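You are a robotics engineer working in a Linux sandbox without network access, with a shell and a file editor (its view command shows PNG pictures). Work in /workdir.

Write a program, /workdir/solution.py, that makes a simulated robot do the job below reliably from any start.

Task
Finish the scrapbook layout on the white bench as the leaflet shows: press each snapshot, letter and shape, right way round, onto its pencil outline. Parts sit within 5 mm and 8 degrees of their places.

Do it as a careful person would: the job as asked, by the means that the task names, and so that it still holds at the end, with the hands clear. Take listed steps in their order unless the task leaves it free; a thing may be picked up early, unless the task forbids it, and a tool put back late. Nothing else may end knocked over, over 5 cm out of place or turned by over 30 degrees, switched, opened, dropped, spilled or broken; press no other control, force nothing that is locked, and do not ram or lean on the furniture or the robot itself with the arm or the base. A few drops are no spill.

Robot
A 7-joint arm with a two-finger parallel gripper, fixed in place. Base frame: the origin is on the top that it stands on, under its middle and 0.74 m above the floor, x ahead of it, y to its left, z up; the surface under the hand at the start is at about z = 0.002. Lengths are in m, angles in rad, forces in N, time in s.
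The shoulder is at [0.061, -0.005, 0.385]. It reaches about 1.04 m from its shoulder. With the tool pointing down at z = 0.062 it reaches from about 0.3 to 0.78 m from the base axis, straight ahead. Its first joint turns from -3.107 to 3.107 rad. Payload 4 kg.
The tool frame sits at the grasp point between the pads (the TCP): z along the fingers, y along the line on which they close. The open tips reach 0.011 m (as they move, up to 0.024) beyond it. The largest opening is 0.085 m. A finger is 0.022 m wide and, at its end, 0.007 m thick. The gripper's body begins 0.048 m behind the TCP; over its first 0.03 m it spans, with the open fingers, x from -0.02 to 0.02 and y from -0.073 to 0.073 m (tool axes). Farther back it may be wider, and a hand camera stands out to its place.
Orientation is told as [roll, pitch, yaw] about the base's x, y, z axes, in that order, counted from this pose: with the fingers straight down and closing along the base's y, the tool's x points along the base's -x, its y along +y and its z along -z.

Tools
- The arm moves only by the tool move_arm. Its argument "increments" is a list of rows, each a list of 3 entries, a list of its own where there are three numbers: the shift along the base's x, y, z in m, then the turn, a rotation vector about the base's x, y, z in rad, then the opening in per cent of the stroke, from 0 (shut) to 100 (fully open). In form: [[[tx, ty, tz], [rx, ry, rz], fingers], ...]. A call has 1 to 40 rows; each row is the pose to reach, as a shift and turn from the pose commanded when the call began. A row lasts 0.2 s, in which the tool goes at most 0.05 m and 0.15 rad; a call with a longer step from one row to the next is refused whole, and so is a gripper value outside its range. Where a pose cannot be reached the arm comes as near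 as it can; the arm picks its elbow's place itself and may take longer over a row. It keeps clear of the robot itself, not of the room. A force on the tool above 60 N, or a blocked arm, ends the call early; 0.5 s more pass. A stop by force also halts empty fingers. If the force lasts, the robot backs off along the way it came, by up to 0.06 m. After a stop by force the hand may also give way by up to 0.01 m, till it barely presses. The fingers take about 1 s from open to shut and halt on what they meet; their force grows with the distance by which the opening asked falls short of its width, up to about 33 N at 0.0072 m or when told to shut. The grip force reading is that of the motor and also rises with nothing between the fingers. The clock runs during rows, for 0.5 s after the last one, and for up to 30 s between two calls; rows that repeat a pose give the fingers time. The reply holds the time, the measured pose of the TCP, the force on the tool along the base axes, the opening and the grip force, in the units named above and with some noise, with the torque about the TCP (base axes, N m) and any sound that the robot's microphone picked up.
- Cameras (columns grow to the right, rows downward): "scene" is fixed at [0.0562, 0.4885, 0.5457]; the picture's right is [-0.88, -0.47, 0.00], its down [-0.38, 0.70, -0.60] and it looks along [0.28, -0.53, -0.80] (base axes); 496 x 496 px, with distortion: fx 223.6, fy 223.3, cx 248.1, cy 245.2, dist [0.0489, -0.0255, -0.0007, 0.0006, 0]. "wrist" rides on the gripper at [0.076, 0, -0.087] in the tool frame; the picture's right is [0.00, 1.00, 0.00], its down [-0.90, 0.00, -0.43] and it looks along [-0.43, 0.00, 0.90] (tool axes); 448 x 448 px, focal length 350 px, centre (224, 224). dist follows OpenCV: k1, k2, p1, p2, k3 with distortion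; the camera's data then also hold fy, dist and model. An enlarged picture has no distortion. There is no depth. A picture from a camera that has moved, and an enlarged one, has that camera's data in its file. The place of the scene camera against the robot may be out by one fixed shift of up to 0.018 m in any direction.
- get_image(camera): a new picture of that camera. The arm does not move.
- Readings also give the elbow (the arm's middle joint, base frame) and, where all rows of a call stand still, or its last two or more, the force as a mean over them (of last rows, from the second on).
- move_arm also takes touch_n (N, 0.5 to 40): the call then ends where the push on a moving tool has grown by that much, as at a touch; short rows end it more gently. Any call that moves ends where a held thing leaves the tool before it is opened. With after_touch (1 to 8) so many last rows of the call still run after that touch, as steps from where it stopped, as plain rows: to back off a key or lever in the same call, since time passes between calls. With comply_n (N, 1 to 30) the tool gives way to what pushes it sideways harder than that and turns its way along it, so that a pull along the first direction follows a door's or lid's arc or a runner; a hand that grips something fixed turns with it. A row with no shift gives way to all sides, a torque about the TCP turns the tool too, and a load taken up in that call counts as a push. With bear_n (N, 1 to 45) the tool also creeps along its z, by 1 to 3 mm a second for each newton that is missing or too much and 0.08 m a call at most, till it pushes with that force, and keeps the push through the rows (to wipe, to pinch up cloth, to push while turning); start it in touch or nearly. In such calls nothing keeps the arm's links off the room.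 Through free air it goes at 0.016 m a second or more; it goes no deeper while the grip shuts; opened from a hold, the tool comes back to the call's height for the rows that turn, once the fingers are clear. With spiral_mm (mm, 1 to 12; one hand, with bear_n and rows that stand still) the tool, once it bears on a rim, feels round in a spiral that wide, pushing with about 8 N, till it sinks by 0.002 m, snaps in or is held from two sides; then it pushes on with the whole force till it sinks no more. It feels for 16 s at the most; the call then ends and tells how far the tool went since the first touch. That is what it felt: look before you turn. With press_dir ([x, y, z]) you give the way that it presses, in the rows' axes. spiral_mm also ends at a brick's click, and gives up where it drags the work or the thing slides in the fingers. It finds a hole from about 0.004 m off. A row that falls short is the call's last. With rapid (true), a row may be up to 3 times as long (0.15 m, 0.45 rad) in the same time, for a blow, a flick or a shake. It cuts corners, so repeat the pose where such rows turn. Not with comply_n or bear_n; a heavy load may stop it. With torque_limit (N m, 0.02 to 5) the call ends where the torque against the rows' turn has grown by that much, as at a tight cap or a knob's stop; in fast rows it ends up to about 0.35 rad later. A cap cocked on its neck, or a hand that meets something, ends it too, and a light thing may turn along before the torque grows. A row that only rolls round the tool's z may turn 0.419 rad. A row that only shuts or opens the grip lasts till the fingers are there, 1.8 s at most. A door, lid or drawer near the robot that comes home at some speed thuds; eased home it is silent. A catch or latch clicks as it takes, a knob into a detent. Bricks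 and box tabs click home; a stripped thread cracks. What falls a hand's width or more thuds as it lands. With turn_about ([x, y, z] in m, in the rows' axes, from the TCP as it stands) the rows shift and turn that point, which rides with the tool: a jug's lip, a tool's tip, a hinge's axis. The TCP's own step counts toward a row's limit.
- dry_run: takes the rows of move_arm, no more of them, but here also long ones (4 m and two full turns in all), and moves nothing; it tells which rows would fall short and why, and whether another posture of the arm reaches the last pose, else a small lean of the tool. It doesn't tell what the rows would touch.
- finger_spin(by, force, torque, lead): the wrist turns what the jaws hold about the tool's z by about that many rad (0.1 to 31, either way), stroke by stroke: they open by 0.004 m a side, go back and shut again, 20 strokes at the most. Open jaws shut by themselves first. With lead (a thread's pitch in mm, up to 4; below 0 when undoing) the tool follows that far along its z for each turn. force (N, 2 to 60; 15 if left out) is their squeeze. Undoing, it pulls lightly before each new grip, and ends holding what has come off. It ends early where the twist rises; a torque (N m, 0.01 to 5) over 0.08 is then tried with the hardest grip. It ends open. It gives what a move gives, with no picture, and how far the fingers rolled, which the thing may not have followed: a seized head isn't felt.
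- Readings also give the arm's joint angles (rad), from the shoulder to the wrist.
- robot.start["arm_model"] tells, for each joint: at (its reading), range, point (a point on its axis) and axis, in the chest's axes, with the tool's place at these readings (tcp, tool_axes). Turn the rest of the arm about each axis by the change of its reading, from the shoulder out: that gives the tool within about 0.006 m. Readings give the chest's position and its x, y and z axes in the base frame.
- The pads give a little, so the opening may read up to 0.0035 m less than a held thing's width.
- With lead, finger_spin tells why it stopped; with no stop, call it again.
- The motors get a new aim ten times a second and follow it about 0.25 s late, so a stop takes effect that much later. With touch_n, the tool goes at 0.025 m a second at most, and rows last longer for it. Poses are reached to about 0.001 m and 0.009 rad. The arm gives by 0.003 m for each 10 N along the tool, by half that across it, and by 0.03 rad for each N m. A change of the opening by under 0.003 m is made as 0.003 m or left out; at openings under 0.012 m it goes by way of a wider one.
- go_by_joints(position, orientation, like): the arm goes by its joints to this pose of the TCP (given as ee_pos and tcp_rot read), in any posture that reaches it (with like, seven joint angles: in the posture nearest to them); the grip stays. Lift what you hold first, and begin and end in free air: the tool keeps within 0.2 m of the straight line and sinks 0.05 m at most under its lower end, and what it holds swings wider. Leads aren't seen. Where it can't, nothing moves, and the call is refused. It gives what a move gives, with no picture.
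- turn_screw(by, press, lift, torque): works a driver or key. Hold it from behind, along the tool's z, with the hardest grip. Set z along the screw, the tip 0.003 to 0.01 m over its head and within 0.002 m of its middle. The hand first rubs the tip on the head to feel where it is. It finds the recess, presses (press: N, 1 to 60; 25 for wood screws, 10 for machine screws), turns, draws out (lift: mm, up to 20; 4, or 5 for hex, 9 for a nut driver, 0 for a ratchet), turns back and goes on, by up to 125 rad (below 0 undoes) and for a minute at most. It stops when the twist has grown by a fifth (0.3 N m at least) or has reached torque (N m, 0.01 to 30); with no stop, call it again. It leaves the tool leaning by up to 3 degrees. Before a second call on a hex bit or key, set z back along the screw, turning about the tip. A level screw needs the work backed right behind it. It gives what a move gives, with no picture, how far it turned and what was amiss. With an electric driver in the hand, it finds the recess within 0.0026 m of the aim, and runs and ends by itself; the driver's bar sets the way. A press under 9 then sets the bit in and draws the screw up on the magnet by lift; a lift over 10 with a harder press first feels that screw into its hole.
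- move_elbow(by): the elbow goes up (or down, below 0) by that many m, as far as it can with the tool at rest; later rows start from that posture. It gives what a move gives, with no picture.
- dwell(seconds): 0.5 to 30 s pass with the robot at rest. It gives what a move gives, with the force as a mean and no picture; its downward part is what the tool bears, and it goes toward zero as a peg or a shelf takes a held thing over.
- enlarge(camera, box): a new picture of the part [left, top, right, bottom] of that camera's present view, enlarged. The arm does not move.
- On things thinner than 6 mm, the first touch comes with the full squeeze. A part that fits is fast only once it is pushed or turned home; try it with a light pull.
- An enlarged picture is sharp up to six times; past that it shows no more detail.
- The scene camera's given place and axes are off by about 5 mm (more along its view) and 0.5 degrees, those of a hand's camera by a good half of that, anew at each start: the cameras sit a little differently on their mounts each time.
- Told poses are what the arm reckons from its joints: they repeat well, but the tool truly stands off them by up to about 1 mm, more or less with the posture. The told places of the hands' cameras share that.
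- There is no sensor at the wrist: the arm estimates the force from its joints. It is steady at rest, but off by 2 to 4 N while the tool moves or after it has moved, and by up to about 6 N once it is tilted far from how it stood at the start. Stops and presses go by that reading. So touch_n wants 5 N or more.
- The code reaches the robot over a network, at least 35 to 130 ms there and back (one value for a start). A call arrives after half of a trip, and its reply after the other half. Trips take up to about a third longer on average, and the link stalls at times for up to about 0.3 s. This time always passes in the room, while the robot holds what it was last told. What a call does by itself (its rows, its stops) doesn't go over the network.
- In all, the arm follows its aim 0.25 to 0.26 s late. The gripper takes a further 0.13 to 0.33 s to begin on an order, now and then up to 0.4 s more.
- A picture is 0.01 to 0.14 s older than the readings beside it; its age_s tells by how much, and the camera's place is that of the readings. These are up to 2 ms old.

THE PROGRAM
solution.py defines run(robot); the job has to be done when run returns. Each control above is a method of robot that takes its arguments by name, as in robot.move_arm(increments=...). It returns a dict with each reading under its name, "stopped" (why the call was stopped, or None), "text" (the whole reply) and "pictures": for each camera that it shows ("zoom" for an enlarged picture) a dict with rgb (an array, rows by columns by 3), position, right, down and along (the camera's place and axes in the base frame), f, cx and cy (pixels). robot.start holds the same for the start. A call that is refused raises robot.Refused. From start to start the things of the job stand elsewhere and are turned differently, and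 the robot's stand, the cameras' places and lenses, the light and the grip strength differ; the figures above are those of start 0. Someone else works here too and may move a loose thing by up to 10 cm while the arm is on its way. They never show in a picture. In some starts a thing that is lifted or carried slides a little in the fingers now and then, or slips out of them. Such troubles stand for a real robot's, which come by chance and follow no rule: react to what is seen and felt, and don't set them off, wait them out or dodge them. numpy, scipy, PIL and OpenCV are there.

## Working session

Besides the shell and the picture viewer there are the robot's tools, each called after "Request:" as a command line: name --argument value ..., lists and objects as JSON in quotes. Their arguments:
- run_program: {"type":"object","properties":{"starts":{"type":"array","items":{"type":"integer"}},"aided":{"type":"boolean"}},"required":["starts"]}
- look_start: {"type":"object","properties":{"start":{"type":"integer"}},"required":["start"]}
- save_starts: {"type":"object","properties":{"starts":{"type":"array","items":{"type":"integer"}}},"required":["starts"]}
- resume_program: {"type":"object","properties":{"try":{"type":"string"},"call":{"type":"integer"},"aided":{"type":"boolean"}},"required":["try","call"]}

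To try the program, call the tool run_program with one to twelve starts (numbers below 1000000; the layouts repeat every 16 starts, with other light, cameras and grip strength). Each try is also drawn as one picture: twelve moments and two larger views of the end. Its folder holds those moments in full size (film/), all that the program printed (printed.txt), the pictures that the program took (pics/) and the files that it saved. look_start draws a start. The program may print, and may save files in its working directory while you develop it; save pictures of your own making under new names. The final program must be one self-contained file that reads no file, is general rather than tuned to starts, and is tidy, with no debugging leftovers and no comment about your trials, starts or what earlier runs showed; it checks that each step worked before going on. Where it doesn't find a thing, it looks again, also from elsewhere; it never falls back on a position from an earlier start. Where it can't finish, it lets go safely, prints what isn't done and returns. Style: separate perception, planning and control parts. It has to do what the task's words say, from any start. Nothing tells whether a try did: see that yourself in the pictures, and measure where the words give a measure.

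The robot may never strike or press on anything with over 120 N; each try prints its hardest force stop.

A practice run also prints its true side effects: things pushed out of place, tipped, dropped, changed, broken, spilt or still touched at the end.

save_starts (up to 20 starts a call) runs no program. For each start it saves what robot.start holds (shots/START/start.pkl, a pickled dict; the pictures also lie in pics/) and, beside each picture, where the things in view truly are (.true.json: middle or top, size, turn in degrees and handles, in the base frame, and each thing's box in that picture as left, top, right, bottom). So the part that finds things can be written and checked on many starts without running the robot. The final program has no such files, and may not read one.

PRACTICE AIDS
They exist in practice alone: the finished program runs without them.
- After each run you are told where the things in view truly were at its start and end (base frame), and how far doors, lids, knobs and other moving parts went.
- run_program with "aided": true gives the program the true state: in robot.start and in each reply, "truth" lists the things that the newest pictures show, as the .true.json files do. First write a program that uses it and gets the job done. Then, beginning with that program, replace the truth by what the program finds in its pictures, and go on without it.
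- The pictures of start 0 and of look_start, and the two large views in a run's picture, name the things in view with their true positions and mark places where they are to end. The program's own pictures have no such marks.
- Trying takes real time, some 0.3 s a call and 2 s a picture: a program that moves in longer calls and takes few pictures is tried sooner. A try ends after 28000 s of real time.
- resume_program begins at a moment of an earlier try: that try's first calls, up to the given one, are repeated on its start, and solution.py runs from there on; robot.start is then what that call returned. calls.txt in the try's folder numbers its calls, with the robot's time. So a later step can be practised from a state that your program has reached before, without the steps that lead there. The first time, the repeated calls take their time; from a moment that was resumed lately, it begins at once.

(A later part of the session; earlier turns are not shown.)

View /workdir/v/leaf.png

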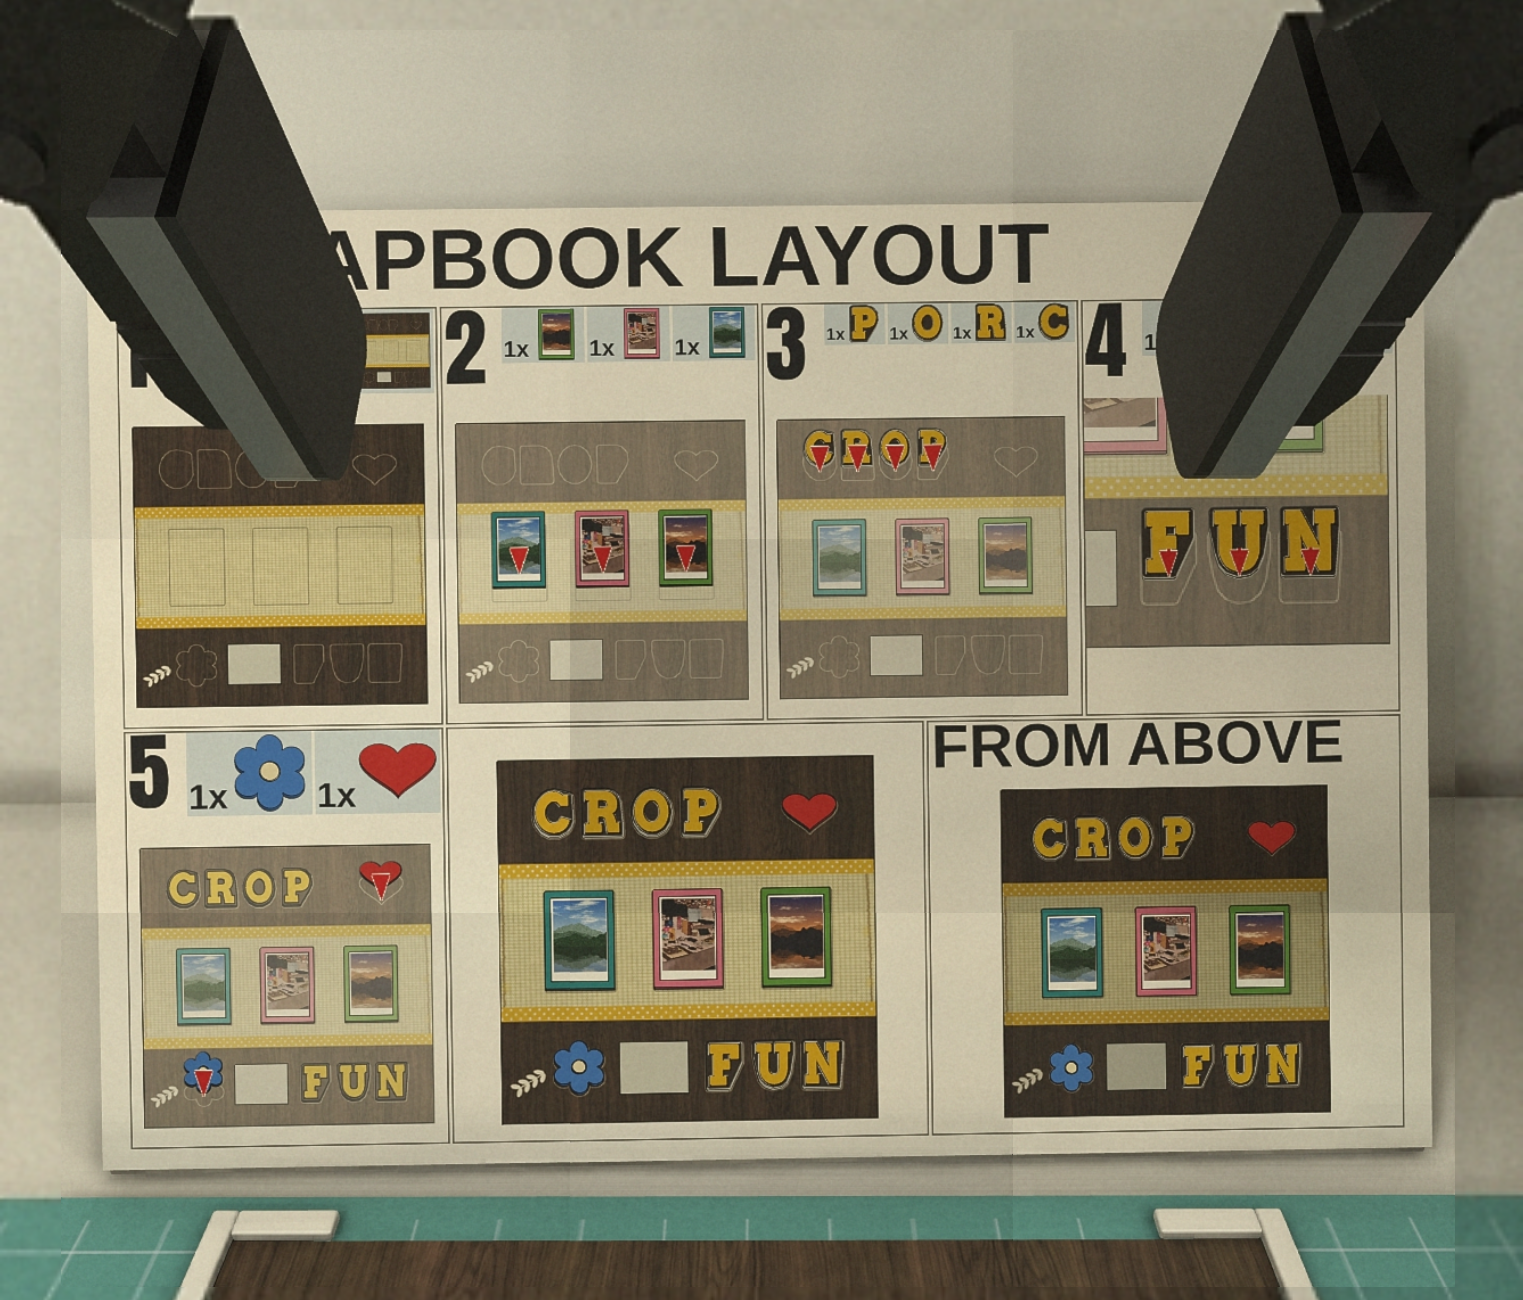

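```bash
cd /workdir && grep -n -B4 -A1 'held thing left' runs/010_start1/log.txt | grep -v '^--' | cut -c1-250 | sed 's/q \[.*\] el [0-9.]*//' | head -90
```

```text
415-  #296 t419.5 n6T [0.3957, 0.4638, 0.0348] [0.002, 0.4, 1.611] F [2.2, 0.8, 0.2] w 0.0525 0.1    T
416-  #297 t421.3 n3 [0.3961, 0.4643, 0.0353] [0.002, 0.4, 1.611] F [1.1, 1.3, 0.6] w 0.0375 2.5    T
417-> carry letter U grip 90 twist -9.42 lean 0.4 tip -2.0 
418-  #298 t422.7 n4 [0.3963, 0.4642, 0.0549] [0.002, 0.4, 1.611] F [0.4, -0.1, 0.5] w 0.0375 2.7    T
419:  #299 t426.2 n18 [0.2324, 0.15, 0.0558] [0.0, 0.398, 1.611] F [3.0, -0.1, 1.9] w 0.0363 0.1  stopped in row 15: the held thing left the tool; the commanded pose is  T
420-  #300 t427.2 n2 [0.2321, 0.1499, 0.0581] [0.002, 0.4, 1.611] F [2.0, -1.0, 2.6] w 0.0363 0.1    T
424-  #303 t432.4 n2 [0.2338, 0.1488, 0.2308] [-0.002, 0.299, 2.487] F [0.8, 1.0, 0.5] w 0.0852 0.1    T
425-  #304 pic get_image
426-  #305 pic enlarge
427-    sight letter U [0.2667 0.2176 0.0187 4.7954] like 0.96 share 0.82 dguess [ 1.  -0.8  4.8  2.4] err [-3.3 -1.4  0.7  1.8] tilt 13
428:While laying the letter U: stopped in row 15: the held thing left the tool; the commanded pose is now the measured one
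429-> let_go
473-  #338 t475.4 n3 [0.2403, 0.5332, 0.0495] [0.004, 0.303, 1.604] F [2.1, 1.2, 2.2] w 0.0519 0.1    T
474-  #339 t477.0 n5T [0.2405, 0.534, 0.0347] [0.004, 0.303, 1.604] F [0.5, 0.5, 1.3] w 0.0519 0.0    T
475-  #340 t478.1 n3 [0.2402, 0.5343, 0.0352] [-0.002, 0.3, 1.607] F [1.0, -0.6, 2.1] w 0.0369 5.9    T
476-> carry letter F grip 90 twist -9.42 lean 0.3 tip -2.0 
477:  #341 t479.3 n4 [0.24, 0.5339, 0.0555] [-0.002, 0.3, 1.607] F [1.0, -0.5, 2.0] w 0.0369 0.1  stopped in row 4: the held thing left the tool; the commanded pose is   T
478-  #342 t480.2 n2 [0.2401, 0.5341, 0.0577] [-0.002, 0.302, 1.607] F [0.8, 0.2, 2.0] w 0.0369 0.0    T
482-  #345 t486.2 n2 [0.2419, 0.5329, 0.231] [0.0, 0.299, 2.684] F [0.9, 0.1, 0.9] w 0.0852 0.0    T
483-  #346 pic get_image
484-  #347 pic enlarge
485-    sight letter F [0.2397 0.5257 0.0187 4.7706] like 0.99 share 1.00 dguess [ 1.3 -0.3  4.8  1.2] err [-0.3 -1.3  0.7  2.3] tilt 0
486:While laying the letter F: stopped in row 4: the held thing left the tool; the commanded pose is now the measured one
487-> let_go
497-  #354 t500.5 n6T [0.2385, 0.5342, 0.0347] [0.002, -0.299, -1.514] F [2.0, 0.3, 2.9] w 0.0525 0.1    T
498-  #355 t502.3 n3 [0.2382, 0.5345, 0.0351] [-0.003, -0.302, -1.511] F [0.9, -0.9, 1.6] w 0.0372 3.2    T
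499-> carry letter F grip 90 twist -6.28 lean -0.3 tip -2.0 
500-  #356 t503.7 n4 [0.238, 0.5341, 0.0548] [-0.003, -0.302, -1.511] F [1.4, 0.5, 0.6] w 0.0372 3.2    T
501:  #357 t506.1 n17 [0.2194, 0.3107, 0.0547] [-0.002, -0.297, -1.52] F [-0.4, 0.6, 1.3] w 0.0363 0.0  stopped in row 10: the held thing left the tool; the commanded pose is  T
502-  #358 t507.0 n2 [0.2191, 0.3109, 0.0588] [-0.002, -0.299, -1.52] F [1.8, -0.5, 1.0] w 0.0363 0.0    T
506-  #361 t512.3 n2 [0.2192, 0.3124, 0.2307] [0.0, 0.306, -1.604] F [2.7, 0.1, 1.7] w 0.0852 0.0    T
507-  #362 pic get_image
508-  #363 pic enlarge
509-    sight letter F [0.2209 0.385  0.01   4.7335] like 0.92 share 0.70 dguess [-0.  -0.5 -4.  -2.2] err [ -4.1  -0.  -14.    2.2] tilt 21
510:While laying the letter F: stopped in row 10: the held thing left the tool; the commanded pose is now the measured one
511-> let_go
```

```bash
cd /workdir && for r in 010_start1 010_start9 009_start0 008_start0; do echo == $r; grep -B1 -A2 '^> carry' runs/$r/log.txt | grep -v '^--' | sed -E 's/q \[.*\] el [0-9.]*//; s/\[[-0-9., ]*\] \[[-0-9., ]*\] F \[[-0-9., ]*\]//' | paste - - - - | cut -c1-250; done
```

```text
== 010_start1
  #42 t73.2 n3  w 0.0567 17.1    T	> carry green snapshot grip 0 twist -7.85 lean 0.0 tip -2.0 	  #43 t74.5 n4  w 0.0567 16.7    T	  #44 t77.5 n12  w 0.0567 17.3    T
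  #68 t107.8 n3  w 0.0567 16.9    T	> carry pink snapshot grip 0 twist -7.85 lean -0.2 tip -2.0 	  #69 t109.0 n3  w 0.0567 16.4    T	  #70 t111.8 n11  w 0.0567 16.8    T
  #95 t143.2 n3  w 0.0567 16.8    T	> carry teal snapshot grip 0 twist -7.85 lean 0.0 tip -2.0 	  #96 t144.6 n4  w 0.0567 17.1    T	  #97 t148.6 n17  w 0.0567 16.2    T
  #136 t205.1 n3  w 0.0372 3.5    T	> carry letter P grip 90 twist -6.28 lean 0.0 tip -2.0 	  #137 t206.7 n4  w 0.0372 2.6    T	  #138 t210.7 n17  w 0.0372 3.1    T
  #163 t240.2 n3  w 0.0372 2.4    T	> carry letter O grip 90 twist -6.28 lean 0.0 tip -2.0 	  #164 t241.7 n4  w 0.0372 2.5    T	  #165 t244.7 n12  w 0.0372 2.5    T
  #192 t276.8 n3  w 0.0348 5.7    T	> carry letter R grip 90 twist -6.28 lean 0.0 tip -2.0 	  #193 t277.9 n3  w 0.0348 5.4    T	  #194 t281.2 n13  w 0.0348 5.6    T
  #219 t309.5 n3  w 0.0372 2.9    T	> carry letter C grip 90 twist -6.28 lean 0.0 tip -2.0 	  #220 t311.1 n4  w 0.0372 2.5    T	  #221 t313.7 n10  w 0.0372 2.1    T
  #270 t376.1 n3  w 0.0372 2.6    T	> carry letter N grip 90 twist -6.28 lean 0.8 tip -2.0 	  #271 t377.5 n4  w 0.0372 2.6    T	  #272 t381.4 n17  w 0.0372 3.4    T
  #297 t421.3 n3  w 0.0375 2.5    T	> carry letter U grip 90 twist -9.42 lean 0.4 tip -2.0 	  #298 t422.7 n4  w 0.0375 2.7    T	  #299 t426.2 n18  w 0.0363 0.1  stopped in row 15: the held thing left the tool; the commanded pose is  T
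  #313 t443.8 n3  w 0.0372 2.6    T	> carry letter U grip 90 twist -9.42 lean 0.5 tip 1.0 	  #314 t445.2 n4  w 0.0372 2.7    T	  #315 t447.2 n7  w 0.0372 2.8    T
  #340 t478.1 n3  w 0.0369 5.9    T	> carry letter F grip 90 twist -9.42 lean 0.3 tip -2.0 	  #341 t479.3 n4  w 0.0369 0.1  stopped in row 4: the held thing left the tool; the commanded pose is   T	  #342 t480.2 n2  w 0.0369 0.0    T
  #355 t502.3 n3  w 0.0372 3.2    T	> carry letter F grip 90 twist -6.28 lean -0.3 tip -2.0 	  #356 t503.7 n4  w 0.0372 3.2    T	  #357 t506.1 n17  w 0.0363 0.0  stopped in row 10: the held thing left the tool; the commanded pose is  T
  #373 t536.0 n3  w 0.0297 1.0    T	> carry letter F grip 90 twist -9.42 lean 0.4 tip 0.4 	  #374 t537.2 n3  w 0.0291 0.2    T	  #375 t540.0 n11  w 0.0291 0.1    T
  #424 t598.9 n3  w 0.0372 3.6    T	> carry letter F grip 90 twist -6.28 lean -0.3 tip 0.4 	  #425 t600.3 n4  w 0.0372 3.6    T	  #426 t603.3 n12  w 0.0372 3.6    T
  #479 t680.5 n3  w 0.0369 2.3    T	> carry flower grip 0 twist -7.85 lean 0.0 tip -2.0 	  #480 t681.8 n4  w 0.0369 2.1    T	  #481 t684.6 n11  w 0.0369 2.2    T
  #505 t712.0 n3  w 0.0411 2.0    T	> carry heart grip 0 twist -7.85 lean 0.0 tip -2.0 	  #506 t713.2 n3  w 0.0411 2.6    T	  #507 t717.6 n19  w 0.0411 2.2    T
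== 010_start9
  #58 t100.5 n3  w 0.0559 18.2    T	> carry green snapshot grip 0 twist -7.85 lean 0.0 tip -2.0 	  #59 t101.9 n4  w 0.0559 19.0    T	  #60 t104.7 n11  w 0.0559 18.4    T
  #85 t133.9 n3  w 0.0559 17.9    T	> carry pink snapshot grip 0 twist -7.85 lean -0.1 tip -2.0 	  #86 t135.1 n3  w 0.0559 17.6    T	  #87 t137.8 n11  w 0.0559 17.8    T
  #111 t166.7 n3  w 0.0559 18.5    T	> carry teal snapshot grip 0 twist -7.85 lean 0.0 tip -2.0 	  #112 t167.9 n3  w 0.0559 17.7    T	  #113 t171.9 n17  w 0.0559 17.2    T
  #150 t223.7 n3  w 0.0376 2.7    T	> carry letter P grip 90 twist -6.28 lean 0.0 tip -2.0 	  #151 t224.8 n3  w 0.0376 3.0    T	  #152 t228.8 n17  w 0.0376 2.8    T
  #177 t257.8 n3  w 0.0367 2.8    T	> carry letter O grip 90 twist -6.28 lean 0.0 tip -2.0 	  #178 t259.0 n3  w 0.0367 2.2    T	  #179 t261.9 n12  w 0.0367 2.7    T
  #204 t290.4 n3  w 0.0376 3.1    T	> carry letter R grip 90 twist -6.28 lean 0.0 tip -2.0 	  #205 t291.8 n4  w 0.0376 2.9    T	  #206 t295.0 n13  w 0.0376 2.4    T
  #231 t323.5 n3  w 0.0367 3.4    T	> carry letter C grip 90 twist -6.28 lean 0.0 tip -2.0 	  #232 t324.7 n3  w 0.0367 2.7    T	  #233 t327.2 n10  w 0.0367 3.3    T
  #270 t376.0 n3  w 0.0372 2.4    T	> carry letter N grip 90 twist -6.28 lean 0.4 tip -2.0 	  #271 t377.2 n3  w 0.0372 2.1    T	  #272 t381.1 n17  w 0.0372 2.4    T
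  #296 t410.3 n3  w 0.0355 13.4    T	> carry letter U grip 90 twist -6.28 lean 0.6 tip -2.0 	  #297 t411.1 n3  w 0.0367 0.1  stopped in row 2: the held thing left the tool; the commanded pose is   T	  #298 t412.1 n2  w 0.0372 0.0    T
  #311 t428.7 n3  w 0.0372 2.6    T	> carry letter U grip 90 twist -6.28 lean 0.7 tip -2.0 	  #312 t430.1 n4  w 0.0376 2.4    T	  #313 t434.3 n18  w 0.0376 2.1    T
  #338 t474.4 n3  w 0.0372 2.9    T	> carry letter F grip 90 twist -9.42 lean 0.7 tip -2.0 	  #339 t475.6 n3  w 0.0372 3.0    T	  #340 t479.5 n17  w 0.0372 3.8    T
  #379 t541.8 n3  w 0.0372 1.6    T	> carry flower grip 0 twist -4.71 lean 0.3 tip -2.0 	  #380 t543.2 n4  w 0.0372 1.4    T	  #381 t546.0 n11  w 0.0372 1.5    T
  #405 t581.2 n3  w 0.0396 15.2    T	> carry heart grip 0 twist -7.85 lean 0.0 tip -2.0 	  #406 t582.2 n4  w 0.0408 0.1  stopped in row 3: the held thing left the tool; the commanded pose is   T	  #407 t583.2 n2  w 0.0408 0.1    T
  #419 t597.7 n3  w 0.0411 1.9    T	> carry heart grip 0 twist -7.85 lean 0.1 tip -2.0 	  #420 t599.1 n4  w 0.0411 1.5    T	  #421 t603.5 n19  w 0.0411 1.8    T
== 009_start0
== 008_start0
  #34 t52.2 n3  w 0.0559 18.5 [0.23, -0.29, 0.64]  ['mean force: [1.76, 1.56, 1.12]']	> carry green snapshot grip 0 twist -7.85 lean 0.0 	  #35 t53.6 n4  w 0.0559 18.6 [0.24, -0.25, 0.67]  	  #36 t56.6 n12  w 0.0559 18.6 [0.38, -0.14, 0.62]  
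  #61 t88.4 n3  w 0.0559 17.7 [0.29, -0.26, 0.62]  ['mean force: [1.75, 0.34, 0.4]']	> carry pink snapshot grip 0 twist -7.85 lean -0.1 	  #62 t89.9 n4  w 0.0559 18.5 [0.28, -0.25, 0.65]  	  #63 t92.7 n11  w 0.0559 18.6 [0.41, -0.07, 0.61]  
  #88 t125.7 n3  w 0.0559 18.8 [0.28, -0.27, 0.62]  ['mean force: [1.9, -0.1, 0.93]']	> carry teal snapshot grip 0 twist -7.85 lean 0.0 	  #89 t127.1 n4  w 0.0559 18.6 [0.26, -0.27, 0.63]  	  #90 t131.2 n17  w 0.0559 18.3 [0.42, 0.03, 0.6]  
  #127 t185.6 n3  w 0.0367 4.1 [0.33, 0.26, 0.57]  ['mean force: [1.05, 0.64, 0.59]']	> carry letter P grip 90 twist -9.42 lean 0.0 	  #128 t187.1 n4  w 0.0367 3.9 [0.33, 0.26, 0.59]  	  #129 t191.1 n17  w 0.0367 4.0 [0.38, 0.0, 0.66]  
  #155 t225.2 n3  w 0.0365 2.7 [0.41, 0.17, 0.55]  ['mean force: [0.38, -0.44, 0.53]']	> carry letter O grip 90 twist -6.28 lean 0.0 	  #156 t226.6 n4  w 0.0365 3.1 [0.4, 0.16, 0.56]  	  #157 t229.9 n12  w 0.0365 2.7 [0.44, -0.12, 0.53]  
  #185 t265.8 n3  w 0.0365 4.2 [0.44, 0.18, 0.42]  ['mean force: [0.9, 0.42, 1.92]']	> carry letter R grip 90 twist -6.28 lean 0.0 	  #186 t267.2 n4  w 0.0365 3.6 [0.44, 0.18, 0.43]  	  #187 t270.5 n13  w 0.0365 4.0 [0.46, -0.1, 0.47]  
  #212 t300.6 n3  w 0.0365 2.8 [0.45, 0.15, 0.45]  ['mean force: [1.57, 0.02, 1.08]']	> carry letter C grip 90 twist -6.28 lean 0.0 	  #213 t302.1 n4  w 0.0365 3.0 [0.45, 0.14, 0.46]  	  #214 t304.7 n10  w 0.0365 3.6 [0.47, -0.06, 0.48]  
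  #251 t359.0 n3  w 0.0365 8.4 [0.44, -0.15, 0.3]  ['mean force: [1.39, 2.14, 2.91]']	> carry letter N grip 90 twist -6.28 lean 0.7 	  #252 t359.7 n4  w 0.0365 0.6 [0.45, -0.15, 0.3] stopped in row 1: the held thing left the tool; the commanded pose 
  #264 t377.4 n3  w 0.0365 3.4 [0.38, 0.26, 0.45]  ['mean force: [2.6, 1.05, -2.27]']	> carry letter N grip 90 twist -9.42 lean 0.6 	  #265 t378.8 n4  w 0.0365 3.1 [0.38, 0.26, 0.46]  	  #266 t382.7 n16  w 0.0365 3.5 [0.45, 0.11, 0.49]  
  #293 t417.5 n3  w 0.0367 3.2 [0.38, 0.27, 0.43]  ['mean force: [0.61, 0.62, 0.14]']	> carry letter U grip 90 twist -9.42 lean 0.5 	  #294 t418.9 n4  w 0.0367 3.6 [0.38, 0.27, 0.44]  	  #295 t423.2 n18  w 0.0367 3.4 [0.44, 0.12, 0.52]  
  #320 t455.6 n3  w 0.0373 3.2 [0.32, 0.32, 0.44]  ['mean force: [1.43, 1.04, 0.68]']	> carry letter F grip 90 twist -9.42 lean 0.4 	  #321 t457.1 n4  w 0.0373 3.4 [0.32, 0.32, 0.46]  	  #322 t461.1 n17  w 0.0373 3.5 [0.43, 0.12, 0.54]  
  #355 t509.9 n3  w 0.0367 3.4 [0.47, 0.06, 0.45] stopped in row 3: the held thing left the tool; the commanded pose is now the measured one ['mean force: [-0.09, 0.31, 2.13]']	> carry flower grip 0 twist -7.85 lean 0.0 	  #356 t511.2 n4  w 0.0359 0.
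  #366 t523.7 n3  w 0.0359 2.8 [0.47, 0.06, 0.44]  ['mean force: [0.3, 0.84, 1.96]']	> carry flower grip 60 twist -6.81 lean 0.0 	  #367 t525.1 n4  w 0.0359 2.4 [0.47, 0.05, 0.45]  	  #368 t528.0 n11  w 0.0359 2.5 [0.47, 0.07, 0.45]  
  #393 t559.2 n3  w 0.0408 2.5 [0.43, 0.18, 0.45] stopped in row 3: the held thing left the tool; the commanded pose is now the measured one ['mean force: [1.54, 1.3, 0.84]']	> carry heart grip 0 twist -7.85 lean 0.0 	  #394 t560.5 n3  w 0.0408 2.7 [
  #432 t619.4 n3  w 0.0408 3.3 [0.38, -0.22, 0.54]  ['mean force: [0.3, 0.33, 2.54]']	> carry heart grip 0 twist -7.85 lean 0.0 	  #433 t620.9 n4  w 0.0405 2.5 [0.37, -0.22, 0.56]  	  #434 t621.9 n2  w 0.0405 2.2 [0.37, -0.22, 0.56]  
  #469 t673.7 n3  w 0.0408 3.2 [0.39, -0.13, 0.61]  ['mean force: [1.02, 1.2, 0.95]']	> carry heart grip 0 twist -7.85 lean 0.0 	  #470 t675.1 n4  w 0.0405 2.7 [0.37, -0.14, 0.63]  	  #471 t676.2 n2  w 0.0405 2.4 [0.37, -0.14, 0.63]  grep: runs/009_start0/log.txt: No such file or directory
```

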